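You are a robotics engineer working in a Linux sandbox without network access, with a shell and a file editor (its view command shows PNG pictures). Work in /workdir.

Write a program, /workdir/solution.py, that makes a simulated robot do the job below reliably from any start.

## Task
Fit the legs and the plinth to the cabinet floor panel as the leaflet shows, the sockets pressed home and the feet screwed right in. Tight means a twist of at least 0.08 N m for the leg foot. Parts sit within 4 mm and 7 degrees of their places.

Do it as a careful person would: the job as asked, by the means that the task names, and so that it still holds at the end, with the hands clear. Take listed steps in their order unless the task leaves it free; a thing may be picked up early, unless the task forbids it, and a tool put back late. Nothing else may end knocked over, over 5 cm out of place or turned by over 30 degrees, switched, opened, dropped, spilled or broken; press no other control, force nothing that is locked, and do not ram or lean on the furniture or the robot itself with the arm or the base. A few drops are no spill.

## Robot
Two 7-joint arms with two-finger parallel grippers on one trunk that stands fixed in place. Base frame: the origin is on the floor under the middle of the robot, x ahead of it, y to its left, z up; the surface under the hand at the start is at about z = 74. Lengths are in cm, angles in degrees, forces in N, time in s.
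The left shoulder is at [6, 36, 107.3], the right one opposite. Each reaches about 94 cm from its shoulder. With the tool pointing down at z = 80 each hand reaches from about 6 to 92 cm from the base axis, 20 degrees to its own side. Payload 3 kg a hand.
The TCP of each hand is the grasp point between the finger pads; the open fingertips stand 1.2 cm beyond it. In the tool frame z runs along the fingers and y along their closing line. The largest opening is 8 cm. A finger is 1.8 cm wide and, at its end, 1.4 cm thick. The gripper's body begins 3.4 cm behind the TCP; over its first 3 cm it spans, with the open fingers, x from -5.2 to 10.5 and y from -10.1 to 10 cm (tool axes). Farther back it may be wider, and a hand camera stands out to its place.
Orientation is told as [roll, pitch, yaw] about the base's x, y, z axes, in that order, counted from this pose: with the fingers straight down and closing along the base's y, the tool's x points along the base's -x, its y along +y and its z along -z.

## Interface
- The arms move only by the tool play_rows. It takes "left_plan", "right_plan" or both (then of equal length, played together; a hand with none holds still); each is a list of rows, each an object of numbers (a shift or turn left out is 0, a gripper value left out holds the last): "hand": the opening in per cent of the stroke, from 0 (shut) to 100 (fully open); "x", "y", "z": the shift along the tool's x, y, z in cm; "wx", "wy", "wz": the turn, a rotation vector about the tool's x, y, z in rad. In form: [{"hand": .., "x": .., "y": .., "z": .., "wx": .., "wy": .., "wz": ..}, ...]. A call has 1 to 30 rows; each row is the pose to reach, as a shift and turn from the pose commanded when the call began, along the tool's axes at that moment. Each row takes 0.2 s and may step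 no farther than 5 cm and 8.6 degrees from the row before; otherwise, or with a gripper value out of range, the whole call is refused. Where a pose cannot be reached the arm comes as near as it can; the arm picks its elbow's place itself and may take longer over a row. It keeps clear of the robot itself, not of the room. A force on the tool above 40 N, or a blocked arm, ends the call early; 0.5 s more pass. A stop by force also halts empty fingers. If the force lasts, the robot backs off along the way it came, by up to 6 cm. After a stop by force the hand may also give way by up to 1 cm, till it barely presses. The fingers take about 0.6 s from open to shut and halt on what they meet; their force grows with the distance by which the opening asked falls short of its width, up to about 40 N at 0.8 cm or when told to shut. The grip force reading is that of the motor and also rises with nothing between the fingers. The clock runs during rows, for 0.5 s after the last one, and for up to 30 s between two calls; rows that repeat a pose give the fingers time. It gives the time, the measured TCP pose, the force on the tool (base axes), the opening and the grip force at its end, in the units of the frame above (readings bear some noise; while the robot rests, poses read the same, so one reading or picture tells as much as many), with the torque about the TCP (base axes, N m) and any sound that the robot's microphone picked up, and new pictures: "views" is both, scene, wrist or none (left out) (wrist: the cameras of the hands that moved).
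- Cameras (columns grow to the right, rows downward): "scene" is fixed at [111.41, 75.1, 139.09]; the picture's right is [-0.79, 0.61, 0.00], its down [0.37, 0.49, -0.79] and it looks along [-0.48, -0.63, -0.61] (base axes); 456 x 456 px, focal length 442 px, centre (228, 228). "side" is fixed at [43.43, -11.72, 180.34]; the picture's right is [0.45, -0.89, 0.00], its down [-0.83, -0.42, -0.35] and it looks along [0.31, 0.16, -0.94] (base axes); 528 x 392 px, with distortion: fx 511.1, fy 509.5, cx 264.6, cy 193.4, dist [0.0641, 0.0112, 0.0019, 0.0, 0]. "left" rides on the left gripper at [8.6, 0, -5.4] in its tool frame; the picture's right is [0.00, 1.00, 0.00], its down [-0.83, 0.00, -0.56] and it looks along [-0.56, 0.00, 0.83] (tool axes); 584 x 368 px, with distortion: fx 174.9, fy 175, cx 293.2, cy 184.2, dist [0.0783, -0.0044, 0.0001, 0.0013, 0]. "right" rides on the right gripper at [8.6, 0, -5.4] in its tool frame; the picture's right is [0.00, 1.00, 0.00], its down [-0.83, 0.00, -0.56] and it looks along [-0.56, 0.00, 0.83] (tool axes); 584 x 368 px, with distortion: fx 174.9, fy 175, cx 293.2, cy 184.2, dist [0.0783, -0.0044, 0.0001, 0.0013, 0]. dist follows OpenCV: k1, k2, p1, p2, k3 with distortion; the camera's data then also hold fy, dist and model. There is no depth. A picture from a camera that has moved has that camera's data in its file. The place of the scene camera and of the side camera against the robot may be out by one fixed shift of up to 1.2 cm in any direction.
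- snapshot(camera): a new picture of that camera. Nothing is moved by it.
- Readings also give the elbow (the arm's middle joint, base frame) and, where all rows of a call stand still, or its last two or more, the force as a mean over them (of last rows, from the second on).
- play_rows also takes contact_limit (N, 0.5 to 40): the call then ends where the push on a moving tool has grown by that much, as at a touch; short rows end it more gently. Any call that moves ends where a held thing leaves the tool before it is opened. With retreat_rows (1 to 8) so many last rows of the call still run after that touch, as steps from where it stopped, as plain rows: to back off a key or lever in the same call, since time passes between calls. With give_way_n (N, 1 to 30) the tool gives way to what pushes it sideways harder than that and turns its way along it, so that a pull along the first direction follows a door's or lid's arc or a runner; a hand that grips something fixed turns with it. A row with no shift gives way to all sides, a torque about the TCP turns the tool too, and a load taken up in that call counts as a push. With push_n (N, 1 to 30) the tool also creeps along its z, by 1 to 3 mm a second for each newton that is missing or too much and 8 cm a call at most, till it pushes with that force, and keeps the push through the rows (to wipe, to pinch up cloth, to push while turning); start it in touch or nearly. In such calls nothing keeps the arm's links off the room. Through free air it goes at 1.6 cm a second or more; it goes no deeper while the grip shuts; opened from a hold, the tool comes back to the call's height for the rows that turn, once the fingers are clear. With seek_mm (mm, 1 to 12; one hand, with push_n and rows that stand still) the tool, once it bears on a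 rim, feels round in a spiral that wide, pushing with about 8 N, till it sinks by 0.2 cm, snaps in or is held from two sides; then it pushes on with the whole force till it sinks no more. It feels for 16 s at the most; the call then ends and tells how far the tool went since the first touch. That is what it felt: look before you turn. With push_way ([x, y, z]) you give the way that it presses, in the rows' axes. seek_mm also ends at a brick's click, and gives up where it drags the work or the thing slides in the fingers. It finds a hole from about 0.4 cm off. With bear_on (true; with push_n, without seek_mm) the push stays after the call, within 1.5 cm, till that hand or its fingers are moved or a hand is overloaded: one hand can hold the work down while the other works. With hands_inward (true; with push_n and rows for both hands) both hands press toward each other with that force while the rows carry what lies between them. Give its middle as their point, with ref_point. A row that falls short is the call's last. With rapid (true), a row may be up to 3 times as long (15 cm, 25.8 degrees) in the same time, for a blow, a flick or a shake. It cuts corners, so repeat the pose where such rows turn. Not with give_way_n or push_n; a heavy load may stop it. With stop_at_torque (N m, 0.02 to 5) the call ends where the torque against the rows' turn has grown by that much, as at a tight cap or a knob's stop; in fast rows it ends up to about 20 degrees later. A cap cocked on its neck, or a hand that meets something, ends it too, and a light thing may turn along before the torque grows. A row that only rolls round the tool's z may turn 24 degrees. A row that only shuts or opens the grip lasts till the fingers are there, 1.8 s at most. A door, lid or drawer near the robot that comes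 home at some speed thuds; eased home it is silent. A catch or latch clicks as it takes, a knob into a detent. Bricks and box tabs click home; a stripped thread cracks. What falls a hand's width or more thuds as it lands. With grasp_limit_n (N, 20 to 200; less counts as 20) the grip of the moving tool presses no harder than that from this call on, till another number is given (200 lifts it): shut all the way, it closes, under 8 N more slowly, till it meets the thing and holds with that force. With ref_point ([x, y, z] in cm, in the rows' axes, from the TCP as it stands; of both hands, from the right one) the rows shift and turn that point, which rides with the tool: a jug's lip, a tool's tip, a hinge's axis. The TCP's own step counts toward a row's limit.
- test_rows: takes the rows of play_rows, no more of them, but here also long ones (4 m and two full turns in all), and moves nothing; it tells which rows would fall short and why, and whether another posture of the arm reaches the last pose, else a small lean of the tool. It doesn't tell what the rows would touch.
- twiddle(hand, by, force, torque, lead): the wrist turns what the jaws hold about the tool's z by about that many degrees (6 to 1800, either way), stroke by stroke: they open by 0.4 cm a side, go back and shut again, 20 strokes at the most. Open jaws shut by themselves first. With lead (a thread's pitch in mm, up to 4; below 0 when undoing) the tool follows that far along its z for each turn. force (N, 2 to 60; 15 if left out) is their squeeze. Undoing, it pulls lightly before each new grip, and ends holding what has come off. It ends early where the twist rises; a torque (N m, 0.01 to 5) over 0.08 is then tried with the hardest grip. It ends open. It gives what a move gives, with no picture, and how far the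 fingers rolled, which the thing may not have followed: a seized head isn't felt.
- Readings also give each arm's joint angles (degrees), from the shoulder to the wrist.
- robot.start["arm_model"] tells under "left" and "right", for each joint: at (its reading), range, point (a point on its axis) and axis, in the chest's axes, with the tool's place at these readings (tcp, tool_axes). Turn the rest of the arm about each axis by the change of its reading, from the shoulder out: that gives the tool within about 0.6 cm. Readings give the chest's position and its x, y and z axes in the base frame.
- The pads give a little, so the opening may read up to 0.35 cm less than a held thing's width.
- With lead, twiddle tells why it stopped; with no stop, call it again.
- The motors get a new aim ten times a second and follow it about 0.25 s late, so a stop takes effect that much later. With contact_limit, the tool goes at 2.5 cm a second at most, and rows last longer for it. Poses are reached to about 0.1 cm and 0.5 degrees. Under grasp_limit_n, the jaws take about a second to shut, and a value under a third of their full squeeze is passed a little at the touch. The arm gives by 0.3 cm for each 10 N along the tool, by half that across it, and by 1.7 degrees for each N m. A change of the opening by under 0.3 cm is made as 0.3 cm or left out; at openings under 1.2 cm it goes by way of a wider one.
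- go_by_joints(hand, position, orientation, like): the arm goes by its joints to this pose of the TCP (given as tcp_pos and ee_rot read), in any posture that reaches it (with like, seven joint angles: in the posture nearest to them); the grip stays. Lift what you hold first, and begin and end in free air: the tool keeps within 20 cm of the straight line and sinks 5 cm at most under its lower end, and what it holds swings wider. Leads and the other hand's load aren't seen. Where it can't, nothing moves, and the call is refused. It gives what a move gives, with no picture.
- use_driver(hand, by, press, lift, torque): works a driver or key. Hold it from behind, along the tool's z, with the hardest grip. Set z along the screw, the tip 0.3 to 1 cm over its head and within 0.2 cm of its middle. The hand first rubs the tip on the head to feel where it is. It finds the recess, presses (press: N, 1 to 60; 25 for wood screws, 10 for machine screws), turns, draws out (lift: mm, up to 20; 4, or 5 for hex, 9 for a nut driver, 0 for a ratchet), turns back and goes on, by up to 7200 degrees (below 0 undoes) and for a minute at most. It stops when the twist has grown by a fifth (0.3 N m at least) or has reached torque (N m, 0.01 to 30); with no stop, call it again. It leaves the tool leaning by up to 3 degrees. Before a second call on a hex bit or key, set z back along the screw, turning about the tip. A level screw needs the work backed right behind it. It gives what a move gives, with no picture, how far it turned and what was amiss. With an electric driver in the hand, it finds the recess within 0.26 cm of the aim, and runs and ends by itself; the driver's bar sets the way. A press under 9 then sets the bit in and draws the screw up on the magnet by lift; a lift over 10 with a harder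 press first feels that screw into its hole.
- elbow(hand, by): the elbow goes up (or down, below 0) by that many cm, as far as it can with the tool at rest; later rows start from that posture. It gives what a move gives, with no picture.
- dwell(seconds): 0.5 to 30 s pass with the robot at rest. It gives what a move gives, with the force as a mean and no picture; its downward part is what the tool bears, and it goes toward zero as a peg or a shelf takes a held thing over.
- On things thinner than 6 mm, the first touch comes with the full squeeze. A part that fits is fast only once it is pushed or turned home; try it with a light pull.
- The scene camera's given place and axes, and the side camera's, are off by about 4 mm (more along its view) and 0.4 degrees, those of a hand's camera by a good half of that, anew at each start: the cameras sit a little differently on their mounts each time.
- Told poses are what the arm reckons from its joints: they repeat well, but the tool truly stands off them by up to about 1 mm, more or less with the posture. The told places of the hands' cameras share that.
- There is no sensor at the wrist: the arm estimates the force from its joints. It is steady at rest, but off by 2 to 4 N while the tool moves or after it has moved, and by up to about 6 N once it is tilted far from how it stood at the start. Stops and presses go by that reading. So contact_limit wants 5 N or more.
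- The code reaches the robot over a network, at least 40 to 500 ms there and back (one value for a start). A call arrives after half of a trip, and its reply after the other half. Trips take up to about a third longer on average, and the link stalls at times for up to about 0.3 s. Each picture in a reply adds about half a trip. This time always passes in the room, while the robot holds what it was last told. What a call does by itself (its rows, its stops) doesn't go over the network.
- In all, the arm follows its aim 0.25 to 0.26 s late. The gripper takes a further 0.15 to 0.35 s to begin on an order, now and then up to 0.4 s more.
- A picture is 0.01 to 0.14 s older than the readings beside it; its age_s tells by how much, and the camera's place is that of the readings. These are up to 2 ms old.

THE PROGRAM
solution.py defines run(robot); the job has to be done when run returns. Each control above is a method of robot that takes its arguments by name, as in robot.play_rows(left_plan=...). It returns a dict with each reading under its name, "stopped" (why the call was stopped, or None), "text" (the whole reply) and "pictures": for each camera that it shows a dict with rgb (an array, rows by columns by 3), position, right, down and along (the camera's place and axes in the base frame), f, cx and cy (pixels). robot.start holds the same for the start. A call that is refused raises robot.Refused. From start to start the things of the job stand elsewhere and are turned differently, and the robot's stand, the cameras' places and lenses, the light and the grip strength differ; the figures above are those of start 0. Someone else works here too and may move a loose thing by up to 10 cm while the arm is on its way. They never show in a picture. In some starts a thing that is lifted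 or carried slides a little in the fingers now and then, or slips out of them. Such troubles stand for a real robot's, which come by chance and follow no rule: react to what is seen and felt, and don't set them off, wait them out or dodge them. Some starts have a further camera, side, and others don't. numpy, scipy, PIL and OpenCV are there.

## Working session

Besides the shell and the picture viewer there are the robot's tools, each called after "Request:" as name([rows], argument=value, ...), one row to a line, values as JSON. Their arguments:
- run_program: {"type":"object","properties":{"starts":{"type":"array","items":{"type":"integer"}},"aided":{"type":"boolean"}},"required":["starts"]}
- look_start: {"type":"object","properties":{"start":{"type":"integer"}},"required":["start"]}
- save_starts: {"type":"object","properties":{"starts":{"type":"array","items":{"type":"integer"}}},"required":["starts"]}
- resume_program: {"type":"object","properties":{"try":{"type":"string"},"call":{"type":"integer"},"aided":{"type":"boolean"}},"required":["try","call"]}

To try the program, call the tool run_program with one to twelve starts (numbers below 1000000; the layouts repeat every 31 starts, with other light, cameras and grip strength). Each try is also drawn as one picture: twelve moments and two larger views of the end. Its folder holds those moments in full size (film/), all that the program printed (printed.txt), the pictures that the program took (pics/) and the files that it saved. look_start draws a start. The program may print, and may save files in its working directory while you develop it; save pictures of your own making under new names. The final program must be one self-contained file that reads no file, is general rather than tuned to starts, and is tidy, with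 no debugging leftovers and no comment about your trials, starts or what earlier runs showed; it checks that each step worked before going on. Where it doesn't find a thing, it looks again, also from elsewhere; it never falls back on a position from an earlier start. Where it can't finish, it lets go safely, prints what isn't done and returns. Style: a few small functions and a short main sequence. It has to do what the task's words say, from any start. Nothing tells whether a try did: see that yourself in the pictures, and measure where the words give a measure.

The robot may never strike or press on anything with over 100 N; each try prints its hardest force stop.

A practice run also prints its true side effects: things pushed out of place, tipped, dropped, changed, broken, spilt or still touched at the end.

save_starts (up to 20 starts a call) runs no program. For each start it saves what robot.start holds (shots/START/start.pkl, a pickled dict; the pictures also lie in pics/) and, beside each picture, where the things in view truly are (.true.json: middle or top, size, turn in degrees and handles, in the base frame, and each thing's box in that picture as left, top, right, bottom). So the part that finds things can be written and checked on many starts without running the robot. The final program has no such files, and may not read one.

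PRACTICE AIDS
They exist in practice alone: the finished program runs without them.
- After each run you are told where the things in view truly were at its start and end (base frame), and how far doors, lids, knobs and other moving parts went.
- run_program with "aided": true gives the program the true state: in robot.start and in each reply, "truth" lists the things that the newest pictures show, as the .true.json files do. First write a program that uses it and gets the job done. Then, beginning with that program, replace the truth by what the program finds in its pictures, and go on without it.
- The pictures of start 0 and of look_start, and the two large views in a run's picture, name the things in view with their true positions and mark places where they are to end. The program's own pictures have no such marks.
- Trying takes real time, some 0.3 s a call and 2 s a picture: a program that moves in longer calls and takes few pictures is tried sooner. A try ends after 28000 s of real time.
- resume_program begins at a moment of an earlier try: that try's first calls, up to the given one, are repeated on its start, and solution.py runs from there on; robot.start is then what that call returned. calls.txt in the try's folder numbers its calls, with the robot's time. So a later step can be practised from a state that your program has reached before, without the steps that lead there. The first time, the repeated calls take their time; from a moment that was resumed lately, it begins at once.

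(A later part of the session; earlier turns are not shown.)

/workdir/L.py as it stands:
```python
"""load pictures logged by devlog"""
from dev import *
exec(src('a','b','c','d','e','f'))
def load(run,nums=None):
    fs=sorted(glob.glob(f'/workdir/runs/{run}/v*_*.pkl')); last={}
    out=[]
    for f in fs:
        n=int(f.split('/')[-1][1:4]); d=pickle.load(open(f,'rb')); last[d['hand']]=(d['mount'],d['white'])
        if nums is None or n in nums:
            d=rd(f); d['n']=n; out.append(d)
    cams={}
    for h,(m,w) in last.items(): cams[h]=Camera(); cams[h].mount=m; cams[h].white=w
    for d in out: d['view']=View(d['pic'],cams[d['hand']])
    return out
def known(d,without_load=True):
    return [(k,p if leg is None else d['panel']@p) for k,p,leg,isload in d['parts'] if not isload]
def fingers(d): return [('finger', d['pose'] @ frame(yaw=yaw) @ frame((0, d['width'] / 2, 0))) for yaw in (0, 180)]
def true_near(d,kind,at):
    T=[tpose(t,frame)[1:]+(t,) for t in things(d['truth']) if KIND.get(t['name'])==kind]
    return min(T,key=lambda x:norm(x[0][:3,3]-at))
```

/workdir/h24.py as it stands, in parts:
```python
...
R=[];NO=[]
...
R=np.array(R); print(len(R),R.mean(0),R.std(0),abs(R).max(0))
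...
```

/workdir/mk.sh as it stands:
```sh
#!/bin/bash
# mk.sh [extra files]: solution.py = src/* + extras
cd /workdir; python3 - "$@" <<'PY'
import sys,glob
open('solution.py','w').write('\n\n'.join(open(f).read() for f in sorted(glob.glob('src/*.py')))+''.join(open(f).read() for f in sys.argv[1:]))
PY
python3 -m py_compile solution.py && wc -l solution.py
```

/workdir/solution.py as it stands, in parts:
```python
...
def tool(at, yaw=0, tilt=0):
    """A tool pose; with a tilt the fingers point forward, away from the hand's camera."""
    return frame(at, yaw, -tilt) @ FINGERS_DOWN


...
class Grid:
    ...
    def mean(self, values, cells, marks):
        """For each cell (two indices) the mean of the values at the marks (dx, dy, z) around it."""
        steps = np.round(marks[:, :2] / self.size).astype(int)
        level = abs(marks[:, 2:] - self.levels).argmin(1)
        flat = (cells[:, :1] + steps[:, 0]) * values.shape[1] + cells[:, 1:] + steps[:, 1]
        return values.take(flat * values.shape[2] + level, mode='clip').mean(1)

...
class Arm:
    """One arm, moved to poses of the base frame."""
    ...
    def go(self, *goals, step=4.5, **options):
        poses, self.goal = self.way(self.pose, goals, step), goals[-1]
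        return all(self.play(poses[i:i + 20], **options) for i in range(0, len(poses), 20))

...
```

View /workdir/runs/064_start621/film.png

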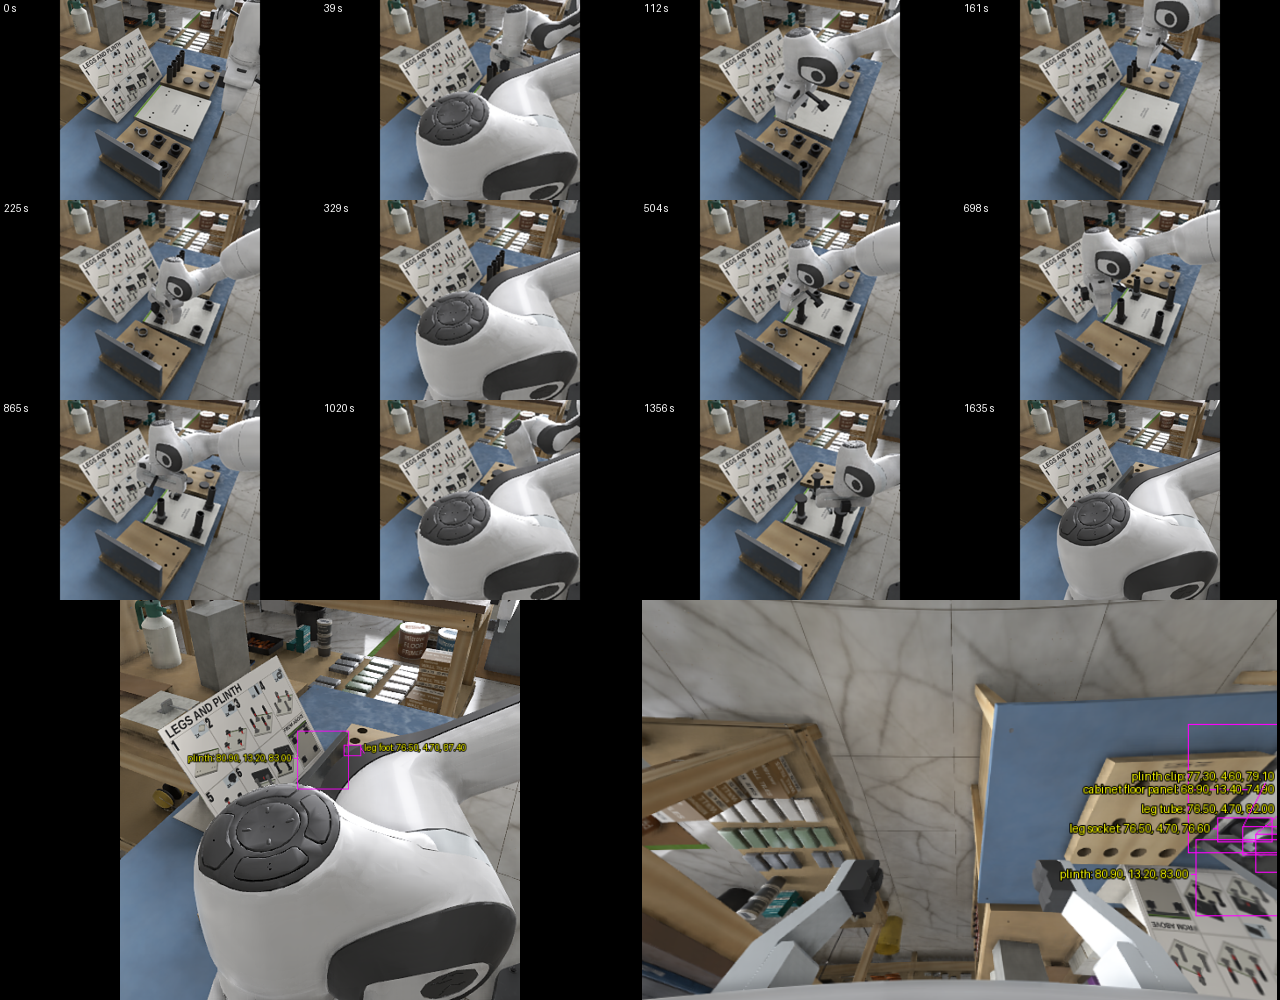

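Request:
run_program(starts=[624,625,626,627,628,629])

```text
start 624: the program ran to its end; ended at 1252 s after 509 calls; force stops 0; side effects: none; picture: runs/065_start624/film.png
truly, at the start (base frame, cm): cabinet floor panel middle [71.7, 7.1, 74.9], turned -89.0 degrees; leg tube middle [83.0, -11.5, 80.2], turned -90.0 degrees; leg tube middle [83.0, -17.5, 80.2], turned -90.0 degrees; leg tube middle [83.0, -23.5, 80.2], turned -90.0 degrees; leg tube middle [83.0, -29.5, 80.2], turned -90.0 degrees; plinth clip middle [79.6, 39.4, 77.1], turned -83.0 degrees; plinth clip middle [80.7, 30.4, 77.1], turned -83.0 degrees; plinth middle [71.5, 45.6, 83.6], turned 7.0 degrees; leg socket middle [62.9, 37.4, 77.1], turned -83.0 degrees; leg foot middle [56.3, -11.8, 75.8], turned -126.0 degrees; leg socket middle [63.9, 28.5, 77.1], turned -83.0 degrees; leg foot middle [64.5, -25.5, 76.1], turned -90.0 degrees; leg socket middle [70.8, 38.3, 77.1], turned -83.0 degrees; leg foot middle [73.5, -15.5, 76.1], turned -90.0 degrees; leg socket middle [71.9, 29.4, 77.1], turned -83.0 degrees; leg foot middle [72.9, -34.5, 75.8], turned -170.0 degrees
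truly, at the end (base frame, cm): cabinet floor panel middle [67.0, 7.4, 74.9], turned -89.0 degrees; leg tube middle [57.4, -1.5, 82.0], turned -32.0 degrees; leg tube middle [57.3, 16.1, 82.0], turned -92.0 degrees; leg tube middle [74.6, -1.3, 82.0], turned -151.0 degrees; leg tube middle [74.4, 16.3, 82.0], turned -91.0 degrees; plinth clip middle [75.2, 16.3, 79.1], turned -91.0 degrees; plinth clip middle [75.4, -1.4, 79.1], turned -91.0 degrees; plinth middle [78.8, 7.5, 83.0], turned -89.0 degrees; leg socket middle [74.5, 16.3, 76.6], turned -89.0 degrees; leg foot middle [57.4, -1.5, 87.4], turned -118.0 degrees; leg socket middle [57.4, -1.5, 76.6], turned -89.0 degrees; leg foot middle [74.6, -1.3, 87.4], turned -77.0 degrees; leg socket middle [74.6, -1.3, 76.5], turned 91.0 degrees; leg foot middle [74.4, 16.3, 87.4], turned -86.0 degrees; leg socket middle [57.3, 16.1, 76.6], turned -89.0 degrees; leg foot middle [57.3, 16.1, 87.4], turned -50.0 degrees
The legs and the plinth are fitted.

start 625: the program ran to its end; ended at 1998 s after 812 calls; force stops 0; side effects: none; picture: runs/065_start625/film.png
truly, at the start (base frame, cm): cabinet floor panel middle [72.5, 13.9, 74.9], turned -93.0 degrees; leg tube middle [84.6, -6.0, 80.2], turned -91.0 degrees; leg tube middle [84.4, -12.0, 80.2], turned -91.0 degrees; leg tube middle [84.3, -18.0, 80.2], turned -91.0 degrees; leg tube middle [84.1, -24.0, 80.2], turned -91.0 degrees; plinth clip middle [81.0, 44.7, 77.1], turned -96.0 degrees; plinth clip middle [80.0, 35.7, 77.1], turned -96.0 degrees; plinth middle [74.5, 52.5, 83.6], turned -6.0 degrees; leg socket middle [64.3, 46.6, 77.1], turned -96.0 degrees; leg foot middle [66.0, -9.6, 76.1], turned -91.0 degrees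; leg socket middle [63.2, 37.6, 77.1], turned -96.0 degrees; leg foot middle [65.7, -19.6, 76.1], turned -91.0 degrees; leg socket middle [72.2, 45.7, 77.1], turned -96.0 degrees; leg foot middle [75.0, -9.8, 76.1], turned -91.0 degrees; leg socket middle [71.2, 36.7, 77.1], turned -96.0 degrees; leg foot middle [70.3, -29.5, 75.7], turned 2.0 degrees
truly, at the end (base frame, cm): cabinet floor panel middle [68.3, 12.9, 74.9], turned -101.0 degrees; leg tube middle [57.0, 6.2, 82.0], turned -104.0 degrees; leg tube middle [73.9, 2.8, 82.0], turned -103.0 degrees; leg tube middle [60.4, 23.4, 82.0], turned -44.0 degrees; leg tube middle [77.3, 20.1, 82.0], turned -101.0 degrees; plinth clip middle [78.1, 20.0, 79.1], turned -101.0 degrees; plinth clip middle [74.7, 2.7, 79.1], turned -101.0 degrees; plinth middle [79.8, 10.7, 83.1], turned -101.0 degrees; leg socket middle [57.0, 6.2, 76.6], turned -101.0 degrees; leg foot middle [77.3, 20.2, 87.4], turned -87.0 degrees; leg socket middle [60.4, 23.4, 76.5], turned -101.0 degrees; leg foot middle [73.9, 2.9, 87.4], turned -90.0 degrees; leg socket middle [77.3, 20.1, 76.6], turned 79.0 degrees; leg foot middle [60.5, 23.4, 87.4], turned -135.0 degrees; leg socket middle [73.9, 2.8, 76.6], turned -101.0 degrees; leg foot middle [57.0, 6.2, 87.4], turned -55.0 degrees
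Trouble: a socket has slipped out of the jaws.
Trouble: a socket has slipped out of the jaws.
Trouble: a socket lay badly.
Trouble: a socket lay badly.
Trouble: a socket lay badly.
The legs and the plinth are fitted.

start 626: the program ran to its end; ended at 1302 s after 467 calls; force stops 0; side effects: none; picture: runs/065_start626/film.png
truly, at the start (base frame, cm): cabinet floor panel middle [74.1, 9.7, 74.9], turned -85.0 degrees; leg tube middle [84.7, -13.8, 80.2], turned -102.0 degrees; leg tube middle [88.4, -32.8, 79.8], turned -127.0 degrees; leg tube middle [82.2, -25.5, 80.2], turned -102.0 degrees; leg tube middle [80.9, -31.4, 80.2], turned -102.0 degrees; plinth clip middle [81.8, 41.0, 77.1], turned -91.0 degrees; plinth clip middle [81.7, 32.0, 77.1], turned -91.0 degrees; plinth middle [74.6, 48.2, 83.6], turned -1.0 degrees; leg socket middle [65.0, 41.3, 77.1], turned -91.0 degrees; leg foot middle [65.7, -13.8, 76.1], turned -102.0 degrees; leg socket middle [64.8, 32.3, 77.1], turned -91.0 degrees; leg foot middle [75.9, -35.0, 75.8], turned 70.0 degrees; leg socket middle [73.0, 41.2, 77.1], turned -91.0 degrees; leg foot middle [74.5, -15.7, 76.1], turned -102.0 degrees; leg socket middle [72.8, 32.2, 77.1], turned -91.0 degrees; leg foot middle [66.3, -33.9, 75.7], turned 137.0 degrees
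truly, at the end (base frame, cm): cabinet floor panel middle [68.6, 10.3, 74.9], turned -84.0 degrees; leg tube middle [77.0, 2.4, 82.0], turned -86.0 degrees; leg tube middle [60.0, 0.4, 82.0], turned -86.0 degrees; leg tube middle [75.1, 19.8, 82.0], turned -85.0 degrees; leg tube middle [58.0, 17.9, 82.0], turned -86.0 degrees; plinth clip middle [75.9, 19.9, 79.1], turned -83.0 degrees; plinth clip middle [77.8, 2.5, 79.1], turned -83.0 degrees; plinth middle [80.3, 11.7, 83.0], turned -84.0 degrees; leg socket middle [75.1, 19.8, 76.5], turned -84.0 degrees; leg foot middle [75.1, 19.8, 87.4], turned -66.0 degrees; leg socket middle [60.0, 0.4, 76.6], turned -84.0 degrees; leg foot middle [60.1, 0.4, 87.4], turned 43.0 degrees; leg socket middle [77.0, 2.4, 76.6], turned 96.0 degrees; leg foot middle [77.0, 2.4, 87.4], turned -101.0 degrees; leg socket middle [58.0, 17.9, 76.6], turned -84.0 degrees; leg foot middle [58.0, 17.9, 87.4], turned 126.0 degrees
The legs and the plinth are fitted.

start 627: the program ran to its end; ended at 1284 s after 488 calls; force stops 0; side effects: none; picture: runs/065_start627/film.png
truly, at the start (base frame, cm): cabinet floor panel middle [72.0, 8.6, 74.9], turned -91.0 degrees; leg tube middle [81.3, -10.2, 80.2], turned -81.0 degrees; leg tube middle [82.2, -16.1, 80.2], turned -81.0 degrees; leg tube middle [83.2, -22.0, 80.2], turned -81.0 degrees; leg tube middle [84.2, -28.0, 80.2], turned -81.0 degrees; plinth clip middle [82.4, 39.8, 77.1], turned -96.0 degrees; plinth clip middle [81.5, 30.8, 77.1], turned -96.0 degrees; plinth middle [75.8, 47.6, 83.6], turned -6.0 degrees; leg socket middle [65.6, 41.5, 77.1], turned -96.0 degrees; leg foot middle [63.6, -17.1, 76.1], turned -81.0 degrees; leg socket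 middle [64.7, 32.5, 77.1], turned -96.0 degrees; leg foot middle [65.3, -27.0, 76.1], turned -81.0 degrees; leg socket middle [73.6, 40.7, 77.1], turned -96.0 degrees; leg foot middle [72.5, -15.7, 76.1], turned -81.0 degrees; leg socket middle [72.7, 31.7, 77.1], turned -96.0 degrees; leg foot middle [72.9, -35.6, 75.8], turned -2.0 degrees
truly, at the end (base frame, cm): cabinet floor panel middle [66.8, 9.2, 74.9], turned -94.0 degrees; leg tube middle [56.5, 1.1, 82.0], turned -36.0 degrees; leg tube middle [74.9, 17.5, 82.0], turned -95.0 degrees; leg tube middle [57.8, 18.7, 82.0], turned -36.0 degrees; leg tube middle [73.6, -0.1, 82.0], turned -35.0 degrees; plinth clip middle [75.7, 17.4, 79.1], turned -94.0 degrees; plinth clip middle [74.4, -0.2, 79.1], turned -94.0 degrees; plinth middle [78.5, 8.3, 83.1], turned -94.0 degrees; leg socket middle [74.9, 17.5, 76.6], turned -94.0 degrees; leg foot middle [74.9, 17.5, 87.4], turned -54.0 degrees; leg socket middle [56.5, 1.1, 76.6], turned -94.0 degrees; leg foot middle [57.8, 18.7, 87.4], turned -56.0 degrees; leg socket middle [73.6, -0.1, 76.5], turned 86.0 degrees; leg foot middle [73.6, -0.1, 87.4], turned -76.0 degrees; leg socket middle [57.8, 18.7, 76.6], turned -94.0 degrees; leg foot middle [56.4, 1.1, 87.4], turned 81.0 degrees
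The legs and the plinth are fitted.

start 628: the program ran to its end; ended at 1520 s after 576 calls; force stops 0; side effects: none; picture: runs/065_start628/film.png
truly, at the start (base frame, cm): cabinet floor panel middle [69.2, 7.0, 74.9], turned -92.0 degrees; leg tube middle [85.0, -11.7, 80.2], turned -90.0 degrees; leg tube middle [85.1, -17.7, 80.2], turned -90.0 degrees; leg tube middle [85.1, -23.7, 80.2], turned -90.0 degrees; leg tube middle [85.2, -29.7, 80.2], turned -90.0 degrees; plinth clip middle [79.1, 39.5, 77.1], turned -106.0 degrees; plinth clip middle [76.5, 30.9, 77.1], turned -106.0 degrees; plinth middle [74.0, 48.4, 83.6], turned -16.0 degrees; leg socket middle [62.9, 44.3, 77.1], turned -106.0 degrees; leg foot middle [66.6, -15.8, 76.1], turned -90.0 degrees; leg socket middle [60.4, 35.6, 77.1], turned -106.0 degrees; leg foot middle [73.2, -35.2, 75.8], turned -140.0 degrees; leg socket middle [70.6, 42.0, 77.1], turned -106.0 degrees; leg foot middle [75.6, -15.8, 76.1], turned -90.0 degrees; leg socket middle [68.0, 33.4, 77.1], turned -106.0 degrees; leg foot middle [75.6, -25.8, 76.1], turned -90.0 degrees
truly, at the end (base frame, cm): cabinet floor panel middle [66.4, 7.1, 74.9], turned -90.0 degrees; leg tube middle [56.7, -1.7, 82.0], turned -92.0 degrees; leg tube middle [73.9, -1.7, 82.0], turned -152.0 degrees; leg tube middle [56.7, 16.0, 82.0], turned -32.0 degrees; leg tube middle [73.9, 15.9, 82.0], turned -93.0 degrees; plinth clip middle [74.7, 15.9, 79.1], turned -90.0 degrees; plinth clip middle [74.7, -1.7, 79.1], turned -90.0 degrees; plinth middle [78.2, 7.2, 83.0], turned -90.0 degrees; leg socket middle [73.9, 15.9, 76.5], turned -90.0 degrees; leg foot middle [73.9, 15.9, 87.4], turned -73.0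 degrees; leg socket middle [56.7, -1.6, 76.6], turned -90.0 degrees; leg foot middle [56.7, -1.7, 87.4], turned 160.0 degrees; leg socket middle [73.9, -1.7, 76.6], turned 90.0 degrees; leg foot middle [73.9, -1.7, 87.4], turned -75.0 degrees; leg socket middle [56.7, 16.0, 76.5], turned -90.0 degrees; leg foot middle [56.7, 16.0, 87.4], turned -58.0 degrees
Trouble: the left hand did not get there: stopped in row 4 (left hand): the held thing left the tool.
The legs and the plinth are fitted.

start 629: the program ran to its end; ended at 1409 s after 511 calls; force stops 0; side effects: none; picture: runs/065_start629/film.png
truly, at the start (base frame, cm): cabinet floor panel middle [73.8, 7.3, 74.9], turned -94.0 degrees; leg tube middle [84.5, -12.9, 80.2], turned -95.0 degrees; leg tube middle [84.0, -18.9, 80.2], turned -95.0 degrees; leg tube middle [83.5, -24.9, 80.2], turned -95.0 degrees; leg tube middle [83.0, -30.8, 80.2], turned -95.0 degrees; plinth clip middle [77.3, 37.1, 77.1], turned -95.0 degrees; plinth clip middle [76.5, 28.1, 77.1], turned -95.0 degrees; plinth middle [70.5, 44.8, 83.6], turned -5.0 degrees; leg socket middle [60.5, 38.5, 77.1], turned -95.0 degrees; leg foot middle [65.7, -15.3, 76.1], turned -95.0 degrees; leg socket middle [59.7, 29.5, 77.1], turned -95.0 degrees; leg foot middle [64.9, -25.3, 76.1], turned -95.0 degrees; leg socket middle [68.4, 37.8, 77.1], turned -95.0 degrees; leg foot middle [74.7, -16.1, 76.1], turned -95.0 degrees; leg socket middle [67.7, 28.9, 77.1], turned -95.0 degrees; leg foot middle [63.5, -33.5, 75.8], turned 78.0 degrees
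truly, at the end (base frame, cm): cabinet floor panel middle [67.0, 7.9, 74.9], turned -93.0 degrees; leg tube middle [56.8, -0.3, 82.0], turned -96.0 degrees; leg tube middle [57.8, 17.2, 82.0], turned -95.0 degrees; leg tube middle [75.0, 16.3, 82.0], turned -93.0 degrees; leg tube middle [74.0, -1.3, 82.0], turned -33.0 degrees; plinth clip middle [75.8, 16.2, 79.1], turned -94.0 degrees; plinth clip middle [74.8, -1.3, 79.1], turned -93.0 degrees; plinth middle [78.7, 7.2, 83.0], turned -93.0 degrees; leg socket middle [75.0, 16.3, 76.6], turned -93.0 degrees; leg foot middle [75.0, 16.3, 87.4], turned -83.0 degrees; leg socket middle [56.9, -0.3, 76.6], turned -93.0 degrees; leg foot middle [57.8, 17.2, 87.4], turned -99.0 degrees; leg socket middle [74.0, -1.3, 76.6], turned 87.0 degrees; leg foot middle [74.0, -1.3, 87.4], turned -82.0 degrees; leg socket middle [57.8, 17.2, 76.6], turned -93.0 degrees; leg foot middle [56.8, -0.3, 87.4], turned 88.0 degrees
The legs and the plinth are fitted.
```

```bash
cd /workdir && cmp solution.py clean_064.py && echo same
for r in runs/064_* runs/065_*; do cmp -s $r/solution.py solution.py && s=same || s=DIFF; echo "$r $s twiddles $(grep -c twiddle $r/calls.txt)"; done
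grep -m6 twiddle runs/065_start625/calls.txt | cut -c1-260
grep -nE "open\(|truth|pickle|import " solution.py
cat > chk.py <<'EOF'
import numpy as np
# start: panel x,y,turn | plinth x,y,z,turn | clip turns | socket xy | foot xy
D = {
618:((68.9,15.7,-98),(80.6,14.2,83.0,-98),(-98,-98),[(77.5,23.4),(60.5,25.7),(75.2,6.0),(58.1,8.3)],[(77.5,23.4),(58.1,8.3),(75.1,6.0),(60.5,25.7)]),
619:((67.3,9.5,-90),(79.0,9.7,83.0,-90),(-88,-88),[(74.7,18.3),(57.6,.7),(74.8,.8),(57.5,18.3)],[(74.7,18.3),(57.6,.7),(74.8,.8),(57.5,18.2)]),
620:((68.7,11.6,-90),(80.5,11.5,83.1,-90),(-90,-90),[(76.2,20.4),(59.1,2.7),(76.3,2.8),(59.0,20.3)],[(76.1,20.4),(59.1,2.7),(76.3,2.8),(59.0,20.2)]),
621:((68.9,13.4,-90),(80.9,13.2,83.0,-90),(-92,-92),[(76.4,22.3),(59.3,4.6),(76.5,4.7),(59.2,22.2)],[(76.4,22.3),(76.5,4.7),(59.2,22.2),(59.2,4.6)]),
622:((68.0,11.4,-89),(79.8,11.5,83.1,-89),(-90,-89),[(75.4,20.3),(58.2,20.0),(75.7,2.7),(58.5,2.4)],[(75.3,20.3),(58.2,20.0),(75.7,2.7),(58.4,2.4)]),
623:((68.7,11.7,-90),(80.6,11.7,83.0,-90),(-89,-90),[(76.2,20.5),(59.0,20.4),(76.3,2.9),(59.1,2.8)],[(76.2,20.5),(59.0,20.4),(76.3,2.9),(59.1,2.8)]),
624:((67.0,7.4,-89),(78.8,7.5,83.0,-89),(-91,-91),[(74.5,16.3),(57.4,-1.5),(74.6,-1.3),(57.3,16.1)],[(57.4,-1.5),(74.6,-1.3),(74.4,16.3),(57.3,16.1)]),
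625:((68.3,12.9,-101),(79.8,10.7,83.1,-101),(-101,-101),[(57.0,6.2),(60.4,23.4),(77.3,20.1),(73.9,2.8)],[(77.3,20.2),(73.9,2.9),(60.5,23.4),(57.0,6.2)]),
626:((68.6,10.3,-84),(80.3,11.7,83.0,-84),(-83,-83),[(75.1,19.8),(60.0,.4),(77.0,2.4),(58.0,17.9)],[(75.1,19.8),(60.1,.4),(77.0,2.4),(58.0,17.9)]),
627:((66.8,9.2,-94),(78.5,8.3,83.1,-94),(-94,-94),[(74.9,17.5),(56.5,1.1),(73.6,-.1),(57.8,18.7)],[(74.9,17.5),(57.8,18.7),(73.6,-.1),(56.4,1.1)]),
628:((66.4,7.1,-90),(78.2,7.2,83.0,-90),(-90,-90),[(73.9,15.9),(56.7,-1.6),(73.9,-1.7),(56.7,16.0)],[(73.9,15.9),(56.7,-1.7),(73.9,-1.7),(56.7,16.0)]),
629:((67.0,7.9,-93),(78.7,7.2,83.0,-93),(-94,-93),[(75.0,16.3),(56.9,-.3),(74.0,-1.3),(57.8,17.2)],[(75.0,16.3),(57.8,17.2),(74.0,-1.3),(56.8,-.3)]),
}
for k,(p,pl,ct,so,ft) in D.items():
    so,ft=np.array(so),np.array(ft); c=so.mean(0); a=np.radians(p[2]+90); R=np.array([[np.cos(a),np.sin(a)],[-np.sin(a),np.cos(a)]])
    s=(so-c)@R.T; front=so[s[:,0]>0].mean(0); d=R@(np.array(pl[:2])-front)
    foot=max(np.linalg.norm(so-f,axis=1).min() for f in ft)
    print(k,'plinth ahead of front legs %.2f, aside %+.2f cm; turn %d; clips off %s deg; foot off axis %.2f cm'%(d[0],d[1],pl[3]-p[2],[t-p[2] for t in ct],foot))
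EOF
python3 chk.py
```

```text
same
runs/064_start618 same twiddles 8
runs/064_start619 same twiddles 8
runs/064_start620 same twiddles 8
runs/064_start621 same twiddles 8
runs/064_start622 same twiddles 8
runs/064_start623 same twiddles 8
runs/065_start624 same twiddles 8
runs/065_start625 same twiddles 8
runs/065_start626 same twiddles 8
runs/065_start627 same twiddles 8
runs/065_start628 same twiddles 8
runs/065_start629 same twiddles 8
755 1534.0 s twiddle
756 1582.3 s twiddle
764 1655.8 s twiddle
765 1704.3 s twiddle
773 1779.9 s twiddle
774 1829.1 s twiddle
5:import contextlib
6:import functools
7:import itertools
8:from collections import Counter, namedtuple
10:import cv2
11:import numpy as np
12:from numpy.linalg import inv, norm
13:from scipy import ndimage
14:from scipy.spatial import ConvexHull
15:from scipy.spatial.transform import Rotation
16:from scipy.stats import siegelslopes
618 plinth ahead of front legs 4.28, aside +0.10 cm; turn 0; clips off [0, 0] deg; foot off axis 0.10 cm
619 plinth ahead of front legs 4.25, aside +0.15 cm; turn 0; clips off [2, 2] deg; foot off axis 0.10 cm
620 plinth ahead of front legs 4.25, aside -0.10 cm; turn 0; clips off [0, 0] deg; foot off axis 0.10 cm
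621 plinth ahead of front legs 4.45, aside -0.30 cm; turn 0; clips off [-2, -2] deg; foot off axis 0.10 cm
622 plinth ahead of front legs 4.25, aside -0.07 cm; turn 0; clips off [-1, 0] deg; foot off axis 0.10 cm
623 plinth ahead of front legs 4.35, aside +0.00 cm; turn 0; clips off [1, 0] deg; foot off axis 0.00 cm
624 plinth ahead of front legs 4.25, aside -0.07 cm; turn 0; clips off [-2, -2] deg; foot off axis 0.10 cm
625 plinth ahead of front legs 4.27, aside +0.07 cm; turn 0; clips off [0, 0] deg; foot off axis 0.10 cm
626 plinth ahead of front legs 4.29, aside +0.15 cm; turn 0; clips off [1, 1] deg; foot off axis 0.10 cm
627 plinth ahead of front legs 4.27, aside -0.10 cm; turn 0; clips off [0, 0] deg; foot off axis 0.10 cm
628 plinth ahead of front legs 4.30, aside +0.10 cm; turn 0; clips off [0, 0] deg; foot off axis 0.10 cm
629 plinth ahead of front legs 4.21, aside -0.08 cm; turn 0; clips off [-1, 0] deg; foot off axis 0.10 cm
```

View /workdir/runs/065_start625/film.png

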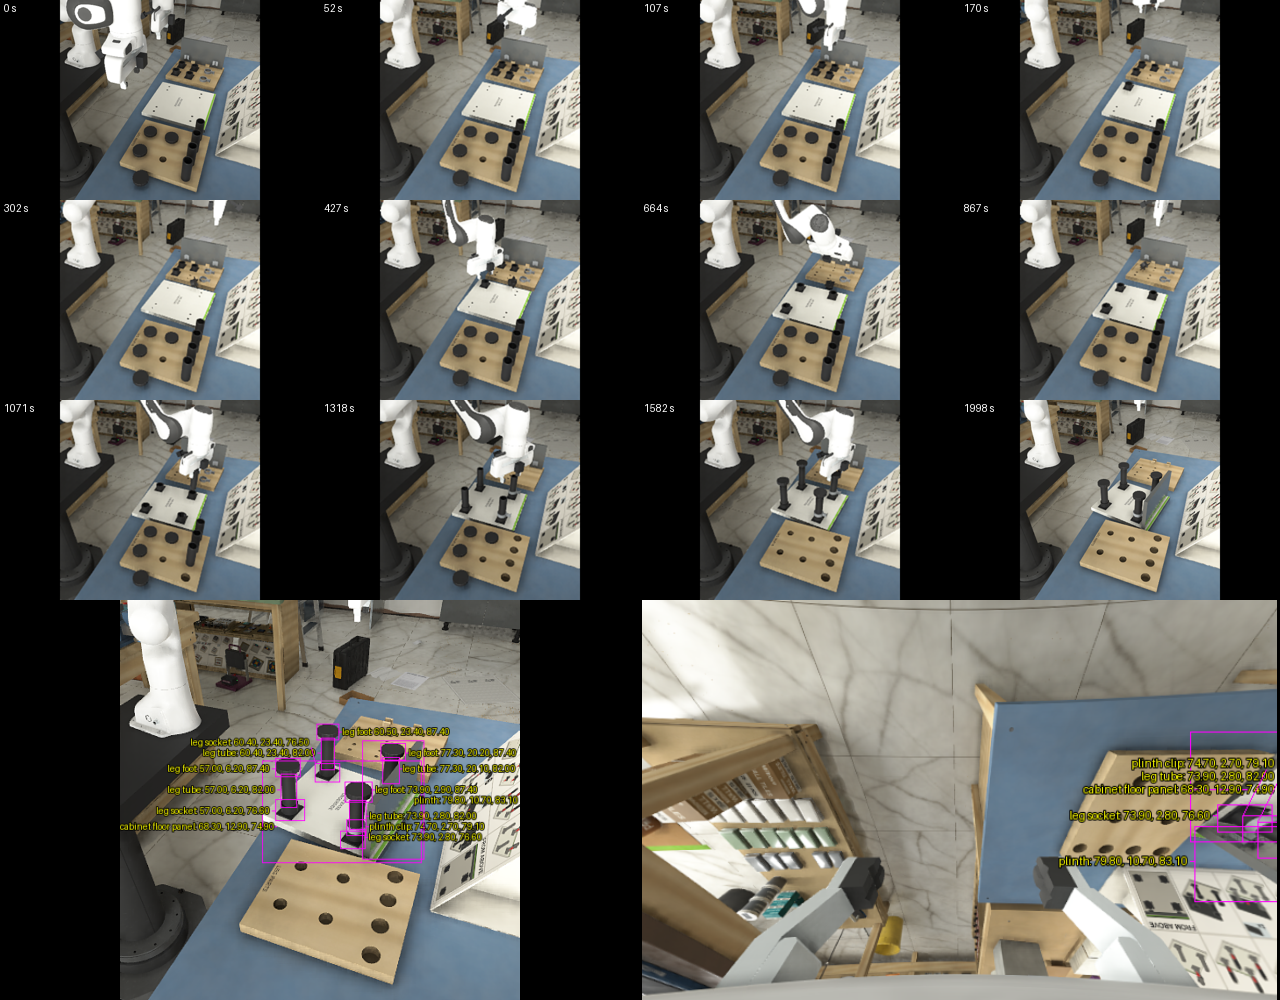

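```bash
cd /workdir && tail -32 runs/064_start621/calls.txt; cat xr.py; sed -n 1,40p h28.py; grep -n "plinth" src/a_geometry.py
```

```text
600 1581.2 s play_rows
601 1581.5 s snapshot
602 1585.2 s play_rows
603 1585.5 s snapshot
604 1589.0 s play_rows
605 1589.2 s snapshot
606 1590.6 s play_rows
607 1593.4 s play_rows
608 1594.9 s play_rows
609 1596.1 s play_rows
610 1597.4 s play_rows
611 1599.2 s play_rows
612 1602.7 s play_rows
613 1603.0 s snapshot
614 1604.4 s play_rows
615 1604.6 s snapshot
616 1608.6 s play_rows
617 1608.8 s snapshot
618 1612.2 s play_rows
619 1612.5 s snapshot
620 1613.9 s play_rows
621 1616.8 s play_rows
622 1618.4 s play_rows
623 1619.8 s play_rows
624 1621.3 s play_rows
625 1623.0 s play_rows
626 1626.6 s play_rows
627 1626.8 s snapshot
628 1628.2 s play_rows
629 1628.4 s snapshot
630 1633.2 s play_rows
631 1634.8 s go_by_joints


def run(robot):
    np.set_printoptions(precision=2, suppress=True, linewidth=200)
    arm = Arm(robot, 'right')
    def show(tag):
        r = robot.snapshot(camera='right')
        t = r['truth']; t = t['things'] if isinstance(t, dict) else t
        print(tag, arm.pose[:3, 3], np.array(arm.reply['right_ee_rot']), 'F', arm.force, arm.width, str(arm.reply['stopped'])[:150],
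              [(x['name'][-4:], x['centre'], x['yaw'], x['tilt']) for x in t if x['name'] in ('leg tube', 'leg foot') and norm((x['centre'] - arm.pose[:3, 3])[:2]) < 4])
        return [x for x in t if 'foot' in x['name'] and norm((x['centre'] - arm.pose[:3, 3])[:2]) < 4][0]
    foot = show('start')
    arm.held = inv(arm.pose) @ frame(np.array(foot['centre']) - 1.75 * UP)
    origin = raised(arm.pose, 75.8 - (foot['centre'][2] - 1.75))
    show(f'sink {sink(arm, origin, 11.1):.2f}')
    arm.press(16, give_way_n=2); show(f'press {arm.over(origin):.2f}')
    show(f'feel {feel_way(arm, origin):.2f}')
    arm.press(16, give_way_n=2); show(f'press {arm.over(origin):.2f}')
    arm.ease(); show('eased')
    for k in range(6):
        arm.go(arm.turned(10)); base = arm.pose
        arm.go(raised(arm.pose, 0.6), step=0.3); show(f'back {10 * k + 10}, lifted')
        arm.go(base, step=0.3)
"""final plinth place in the panel's frame, and the error budget"""
import glob,re,sys,numpy as np
for r in sorted(glob.glob('runs/'+(sys.argv[1] if len(sys.argv)>1 else '02[14-8]')+'*')):
    log=open(r+'/log.txt').read()
    if 'inspect True plinth' not in log: continue
    T=eval(open(r+'/truth.txt').readlines()[-1].split(' ',2)[2]); P=[x for x in T if x[0]=='panel'][0]; L=[x for x in T if x[0]=='plinth'][0]
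    a=np.radians(P[2]+90); d=np.subtract(L[1],P[1])
    t=log[log.rindex('next_move plinth'):]
    E=lambda p:re.findall(p+r'.*?err\[(.*?)\]',t)
    print(r[5:],'x %.2f y %.2f z %.2f yaw %.0f'%(d[0]*np.cos(a)+d[1]*np.sin(a),-d[0]*np.sin(a)+d[1]*np.cos(a),L[1][2],L[2]-P[2]),'| sight y',[e.split()[1] for e in E('sight')],'load',E('check_load')[-1].split()[1],'panel',E('follow_panel')[-2].split()[1], re.findall(r'sink \S+ off\[(.*?)\]',t)[-1].split()[1], re.findall('leg 0 (\S+ tilt \d)',t)[0])
1:"""Fit four legs and a plinth to a cabinet floor panel, in the order of the leaflet.
140:    'plinth': [box((-0.8, 0.8), (-13.2, 13.2), (0, 14.5)),
162:    'plinth': Kind((0,), (1.2, 1.9), 10.7, (0, 5), 360, 4, 4, 0, 0),
172:    return frame((LEGS[0][0] + 4.72, 0, height) if kind == 'plinth' else (*LEGS[leg], height))
```

```bash
cd /workdir && cat > xp.py <<'EOF'


def run(robot):
    arm = Arm(robot, 'left')
    arm.go(tool((66, 13, 112)))
    t = robot.snapshot(camera='left')['truth']
    for x in (t['things'] if isinstance(t, dict) else t):
        print(x['name'], x['centre'], x.get('yaw'), x.get('tilt'))
EOF
./mk.sh xp.py; cat U.py; cat start0/pics/000_scene.json | head -c 1500
```

```text
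1704 solution.py
"""views of an unaided run"""
from L import *
import json
from PIL import Image
def upic(run,name):
    p=json.load(open(f'runs/{run}/pics/{name}.json')); p['rgb']=np.array(Image.open(f'runs/{run}/pics/{name}.png').convert('RGB')); return p
def ucams(run):
    cams={'left':Camera(),'right':Camera()}
    names=[f.split('/')[-1][:-4] for f in sorted(glob.glob(f'runs/{run}/pics/*.png')) if not f.split('/')[-1].startswith('000')][:17]
    views=[View(upic(run,n),cams[n.split('_')[1]]) for n in names]
    panel,q=calibrate(views,spot_panel(views[:9])[0]); print('calibrated',round(q,2)); return cams
_d=load('056_start608',[70])[0]; REL=inv(_d['pose'])@_d['view'].told
{"position": [111.41, 75.1, 139.09], "right": [-0.7929, 0.6094, 0.0], "down": [0.3729, 0.4851, -0.7909], "along": [-0.482, -0.6271, -0.6119], "f": 442.4, "cx": 228.0, "cy": 228.0, "age_s": 0.098}
```

Request:
resume_program(try="runs/064_start621", call=631, aided=true)

```text
start 621: the program ran to its end; ended at 1639 s after 2 calls; force stops 0; side effects: none; picture: runs/066_start621/film.png
truly, at the start (base frame, cm): cabinet floor panel middle [74.0, 13.0, 74.9], turned -90.0 degrees; leg tube middle [84.7, -4.6, 80.2], turned -88.0 degrees; leg tube middle [84.9, -10.6, 80.2], turned -88.0 degrees; leg tube middle [85.0, -16.6, 80.2], turned -88.0 degrees; leg tube middle [85.2, -22.6, 80.2], turned -88.0 degrees; plinth clip middle [81.1, 42.3, 77.1], turned -96.0 degrees; plinth clip middle [80.1, 33.4, 77.1], turned -96.0 degrees; plinth middle [74.5, 50.1, 83.6], turned -6.0 degrees; leg socket middle [64.3, 44.1, 77.1], turned -96.0 degrees; leg foot middle [66.3, -9.1, 76.1], turned -88.0 degrees; leg socket middle [63.4, 35.1, 77.1], turned -96.0 degrees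; leg foot middle [66.6, -19.1, 76.1], turned -88.0 degrees; leg socket middle [72.3, 43.2, 77.1], turned -96.0 degrees; leg foot middle [75.3, -8.9, 76.1], turned -88.0 degrees; leg socket middle [71.3, 34.3, 77.1], turned -96.0 degrees; leg foot middle [65.9, -29.0, 75.8], turned -109.0 degrees
truly, at the end (base frame, cm): cabinet floor panel middle [68.9, 13.4, 74.9], turned -90.0 degrees; leg tube middle [59.2, 4.6, 82.0], turned -32.0 degrees; leg tube middle [59.2, 22.2, 82.0], turned -92.0 degrees; leg tube middle [76.5, 4.7, 82.0], turned -152.0 degrees; leg tube middle [76.4, 22.3, 82.0], turned -90.0 degrees; plinth clip middle [77.3, 22.2, 79.1], turned -92.0 degrees; plinth clip middle [77.3, 4.6, 79.1], turned -92.0 degrees; plinth middle [80.9, 13.2, 83.0], turned -90.0 degrees; leg socket middle [76.4, 22.3, 76.5], turned -90.0 degrees; leg foot middle [76.4, 22.3, 87.4], turned -61.0 degrees; leg socket middle [59.3, 4.6, 76.6], turned -90.0 degrees; leg foot middle [76.5, 4.7, 87.4], turned -77.0 degrees; leg socket middle [76.5, 4.7, 76.6], turned 90.0 degrees; leg foot middle [59.2, 22.2, 87.4], turned -94.0 degrees; leg socket middle [59.2, 22.2, 76.5], turned -90.0 degrees; leg foot middle [59.2, 4.6, 87.4], turned -141.0 degrees
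cabinet floor panel [68.9, 13.4, 74.9] -90.0 0
leg tube [59.2, 4.6, 82.0] -32.0 0
leg tube [59.2, 22.2, 82.0] -92.0 0
leg tube [76.5, 4.7, 82.0] -152.0 0
leg tube [76.4, 22.3, 82.0] -90.0 0
plinth clip [77.3, 22.2, 79.1] -92.0 0
plinth clip [77.3, 4.6, 79.1] -92.0 0
plinth [80.9, 13.2, 83.0] -90.0 0
leg socket [76.4, 22.3, 76.5] -90.0 0
leg foot [76.4, 22.3, 87.4] -61.0 0
leg socket [59.3, 4.6, 76.6] -90.0 0
leg foot [76.5, 4.7, 87.4] -77.0 0
leg socket [76.5, 4.7, 76.6] 90.0 0
leg foot [59.2, 22.2, 87.4] -94.0 0
leg socket [59.2, 22.2, 76.5] -90.0 0
leg foot [59.2, 4.6, 87.4] -141.0 0
```

```bash
cd /workdir && cp clean_064.py solution.py
```

```text
(no output)
```

```bash
cd /workdir && cat L.py | head -40; sed -n 128,172p src/a_geometry.py; ls runs/064_start621/pics | tail -24 | tr '\n' ' '; grep -n "^def \|^class \|    def " src/b_vision.py
```

```text
"""load pictures logged by devlog"""
from dev import *
exec(src('a','b','c','d','e','f'))
def load(run,nums=None):
    fs=sorted(glob.glob(f'/workdir/runs/{run}/v*_*.pkl')); last={}
    out=[]
    for f in fs:
        n=int(f.split('/')[-1][1:4]); d=pickle.load(open(f,'rb')); last[d['hand']]=(d['mount'],d['white'])
        if nums is None or n in nums:
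            d=rd(f); d['n']=n; out.append(d)
    cams={}
    for h,(m,w) in last.items(): cams[h]=Camera(); cams[h].mount=m; cams[h].white=w
    for d in out: d['view']=View(d['pic'],cams[d['hand']])
    return out
def known(d,without_load=True):
    return [(k,p if leg is None else d['panel']@p) for k,p,leg,isload in d['parts'] if not isload]
def fingers(d): return [('finger', d['pose'] @ frame(yaw=yaw) @ frame((0, d['width'] / 2, 0))) for yaw in (0, 180)]
def true_near(d,kind,at):
    T=[tpose(t,frame)[1:]+(t,) for t in things(d['truth']) if KIND.get(t['name'])==kind]
    return min(T,key=lambda x:norm(x[0][:3,3]-at))
PEG = 1.6

# Each shape stands as it does when fitted, with its x toward the green edge.
SHAPES = {
    'socket': [box((-2.17, 2.17), (-2.77, 2.77), (0, 0.4)), rod(2.02, (0.4, 2.6)),
               rod(0.4, (-1.1, 0), y=PEG, sides=8), rod(0.4, (-1.1, 0), y=-PEG, sides=8),
               rod(1.5, (2.59, 2.6), sides=6, rim=True)],
    'tube': [rod(1.48, (0.05, 2.15), sides=6), rod((1.6, 1.6, 1.42), (2.15, 11.4, 11.6))],
    'clip': [rod(2.06, (0, 1.4)), box((1.9, 3.5), (-0.28, 0.28), (0, 1.4)), box((3.5, 3.75), (-1, 1), (0, 1.4)),
             rod(1.64, (1.39, 1.4), sides=32, rim=True), rod(2.06, (1.39, 1.4), rim=True),
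             box((2.2, 3.4), (-0.28, 0.28), (1.39, 1.4), rim=True), box((3.5, 3.75), (-1, 1), (1.39, 1.4), rim=True)],
    'foot': [rod(1.0, (0, 2.2), sides=12), rod(2.62, (2.2, 3.5))],
    'plinth': [box((-0.8, 0.8), (-13.2, 13.2), (0, 14.5)),
               box((-1.7, -0.8), (7.3, 10.3), (1.85, 4.5)), box((-1.7, -0.8), (-10.3, -7.3), (1.85, 4.5))],
    'panel': [box((-PANEL_HALF[0], PANEL_HALF[0]), (-PANEL_HALF[1], PANEL_HALF[1]), (TABLE - PANEL_TOP, 0))],
    'spigot': [rod(1.48, (0.05, 2.15), sides=6)],
    'ends': [rod(1.48, (0.05, 2.15), sides=6), rod((1.6, 1.42), (11.4, 11.6)), rod(1.28, (11.59, 11.6), rim=True)],
    'ring': [rod(2.06, (0, 1.4))],
    'tab': [box((1.9, 3.5), (-0.28, 0.28), (0, 1.4)), box((3.5, 3.75), (-1, 1), (0, 1.4))],
    'finger': [Solid([(x, y, z) for x in (-1, 1) for z, thick in ((1.3, 1.5), (-3.4, 3)) for y in (0, thick)])],
    'holes': [rod(0.47, (-0.01, 0), y=y, sides=12) for y in (PEG, -PEG)],
}
SIZES = {kind: max(norm(solid.corners, axis=1).max() for solid in shape) + 0.3 for kind, shape in SHAPES.items()}

# The kinds in the leaflet's order. legs: where they go, in turn; grip: the least and most width between
# the jaws; tips: the fingertips' height on the part; period: the turn after which it fits again; hover: how
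# far over its entry it is held for a last look. Heights over the panel: entry, where it meets what takes
# it; release, where the hand lets go; home, where it ends.
Kind = namedtuple('Kind', 'legs grip tips tilts period hover entry release home')
KINDS = {
    'socket': Kind((2, 3, 0, 1), (3.3, 4.4), 0.7, (0, 12, 25, 38), 180, 6, 1.1, 0, 0),
    'tube': Kind((0, 1, 2, 3), (2.8, 3.5), 7.75, (0, 12, 24, 36), 60, 4.5, 2.6, 0.4, 0.4),
    'clip': Kind((1, 0), (5.4, 6.1), 0.25, (0, 8), 360, 5, 12, 7.9, 2.6),
    'foot': Kind((0, 1, 2, 3), (4.8, 5.6), 2.2, (0, 14, 28, 40, 52), 15, 4.5, 12, 11.45, 9.85),
    'plinth': Kind((0,), (1.2, 1.9), 10.7, (0, 5), 360, 4, 4, 0, 0),
}


def over_panel(panel, points):
    return (abs(place(inv(panel), points)[..., :2]) < PANEL_HALF).all(-1)


def seat(kind, leg, height):
    """Where a part goes, in the panel's frame, at a height over the panel."""
    return frame((LEGS[0][0] + 4.72, 0, height) if kind == 'plinth' else (*LEGS[leg], height))
648_left.json 648_left.png 656_left.json 656_left.png 658_left.json 658_left.png 660_left.json 660_left.png 662_left.json 662_left.png 664_left.json 664_left.png 672_left.json 672_left.png 674_left.json 674_left.png 676_left.json 676_left.png 678_left.json 678_left.png 686_left.json 686_left.png 688_left.json 688_left.png 3:class Camera:
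6:    def __init__(self):
11:class View:
15:    def __init__(self, picture, camera):
31:    def pose(self):
35:    def eye(self):
38:    def project(self, points):
46:    def sample(self, image, points, rows=CLEAR_ROWS):
53:    def on_level(self, points, level):
58:    def passes(self, target, point):
63:    def clear_of(self, things):
70:    def bare(self, points, panel):
79:def white_of(rgb):
87:def edges(view, kind, pose, reach, others=(), rows=View.CLEAR_ROWS, ground=0):
123:def slopes(points, normals, about):
128:def trust(offsets, pixel, strength, reach):
132:def fit(measure, pose, freedom, pivot=None, reaches=(0.7, 0.7, 0.4, 0.4, 0.2, 0.2), fewest=25):
152:def calibrate(views, panel):
179:class Grid:
183:    def __init__(self, size, levels):
188:    def cells(self, points):
193:    def mean(self, values, cells, marks):
200:    def heights(self, things, margin, ground=0):
210:def rectangle_round(outline):
214:def patches(mask, shape_round):
224:def spot_panel(views):
235:    def outline(margin):
249:def carve(views, panel, floor, known, grid):
267:def corners_of(kind, pose):
271:def points_of(kind):
275:def middle(kind, pose):
280:def resting(kind, ground, pitch=0, spin=0):
286:def ground_under(kind, pose):
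316:def stencil(kind, pose):
332:def guesses(filled, grid, stances, known):
350:def nearest(views, point):
355:def fit_part(views, kind, pose, others, freedom):
360:    def measure(at, reach):
369:def fit_tab(views, seated, others):
373:    def measure(at, reach):
379:def channel_shine(views, plinth):
387:def plinth_top(view):
400:def best_fit(views, kind, pose, others, freedom):
413:def any_way_round(views, kind, pose, others):
423:def find_parts(views, panel, floor, stances, known, least=0.5):
428:    def lacking(kind):
431:    def apart(kind, pose):
```

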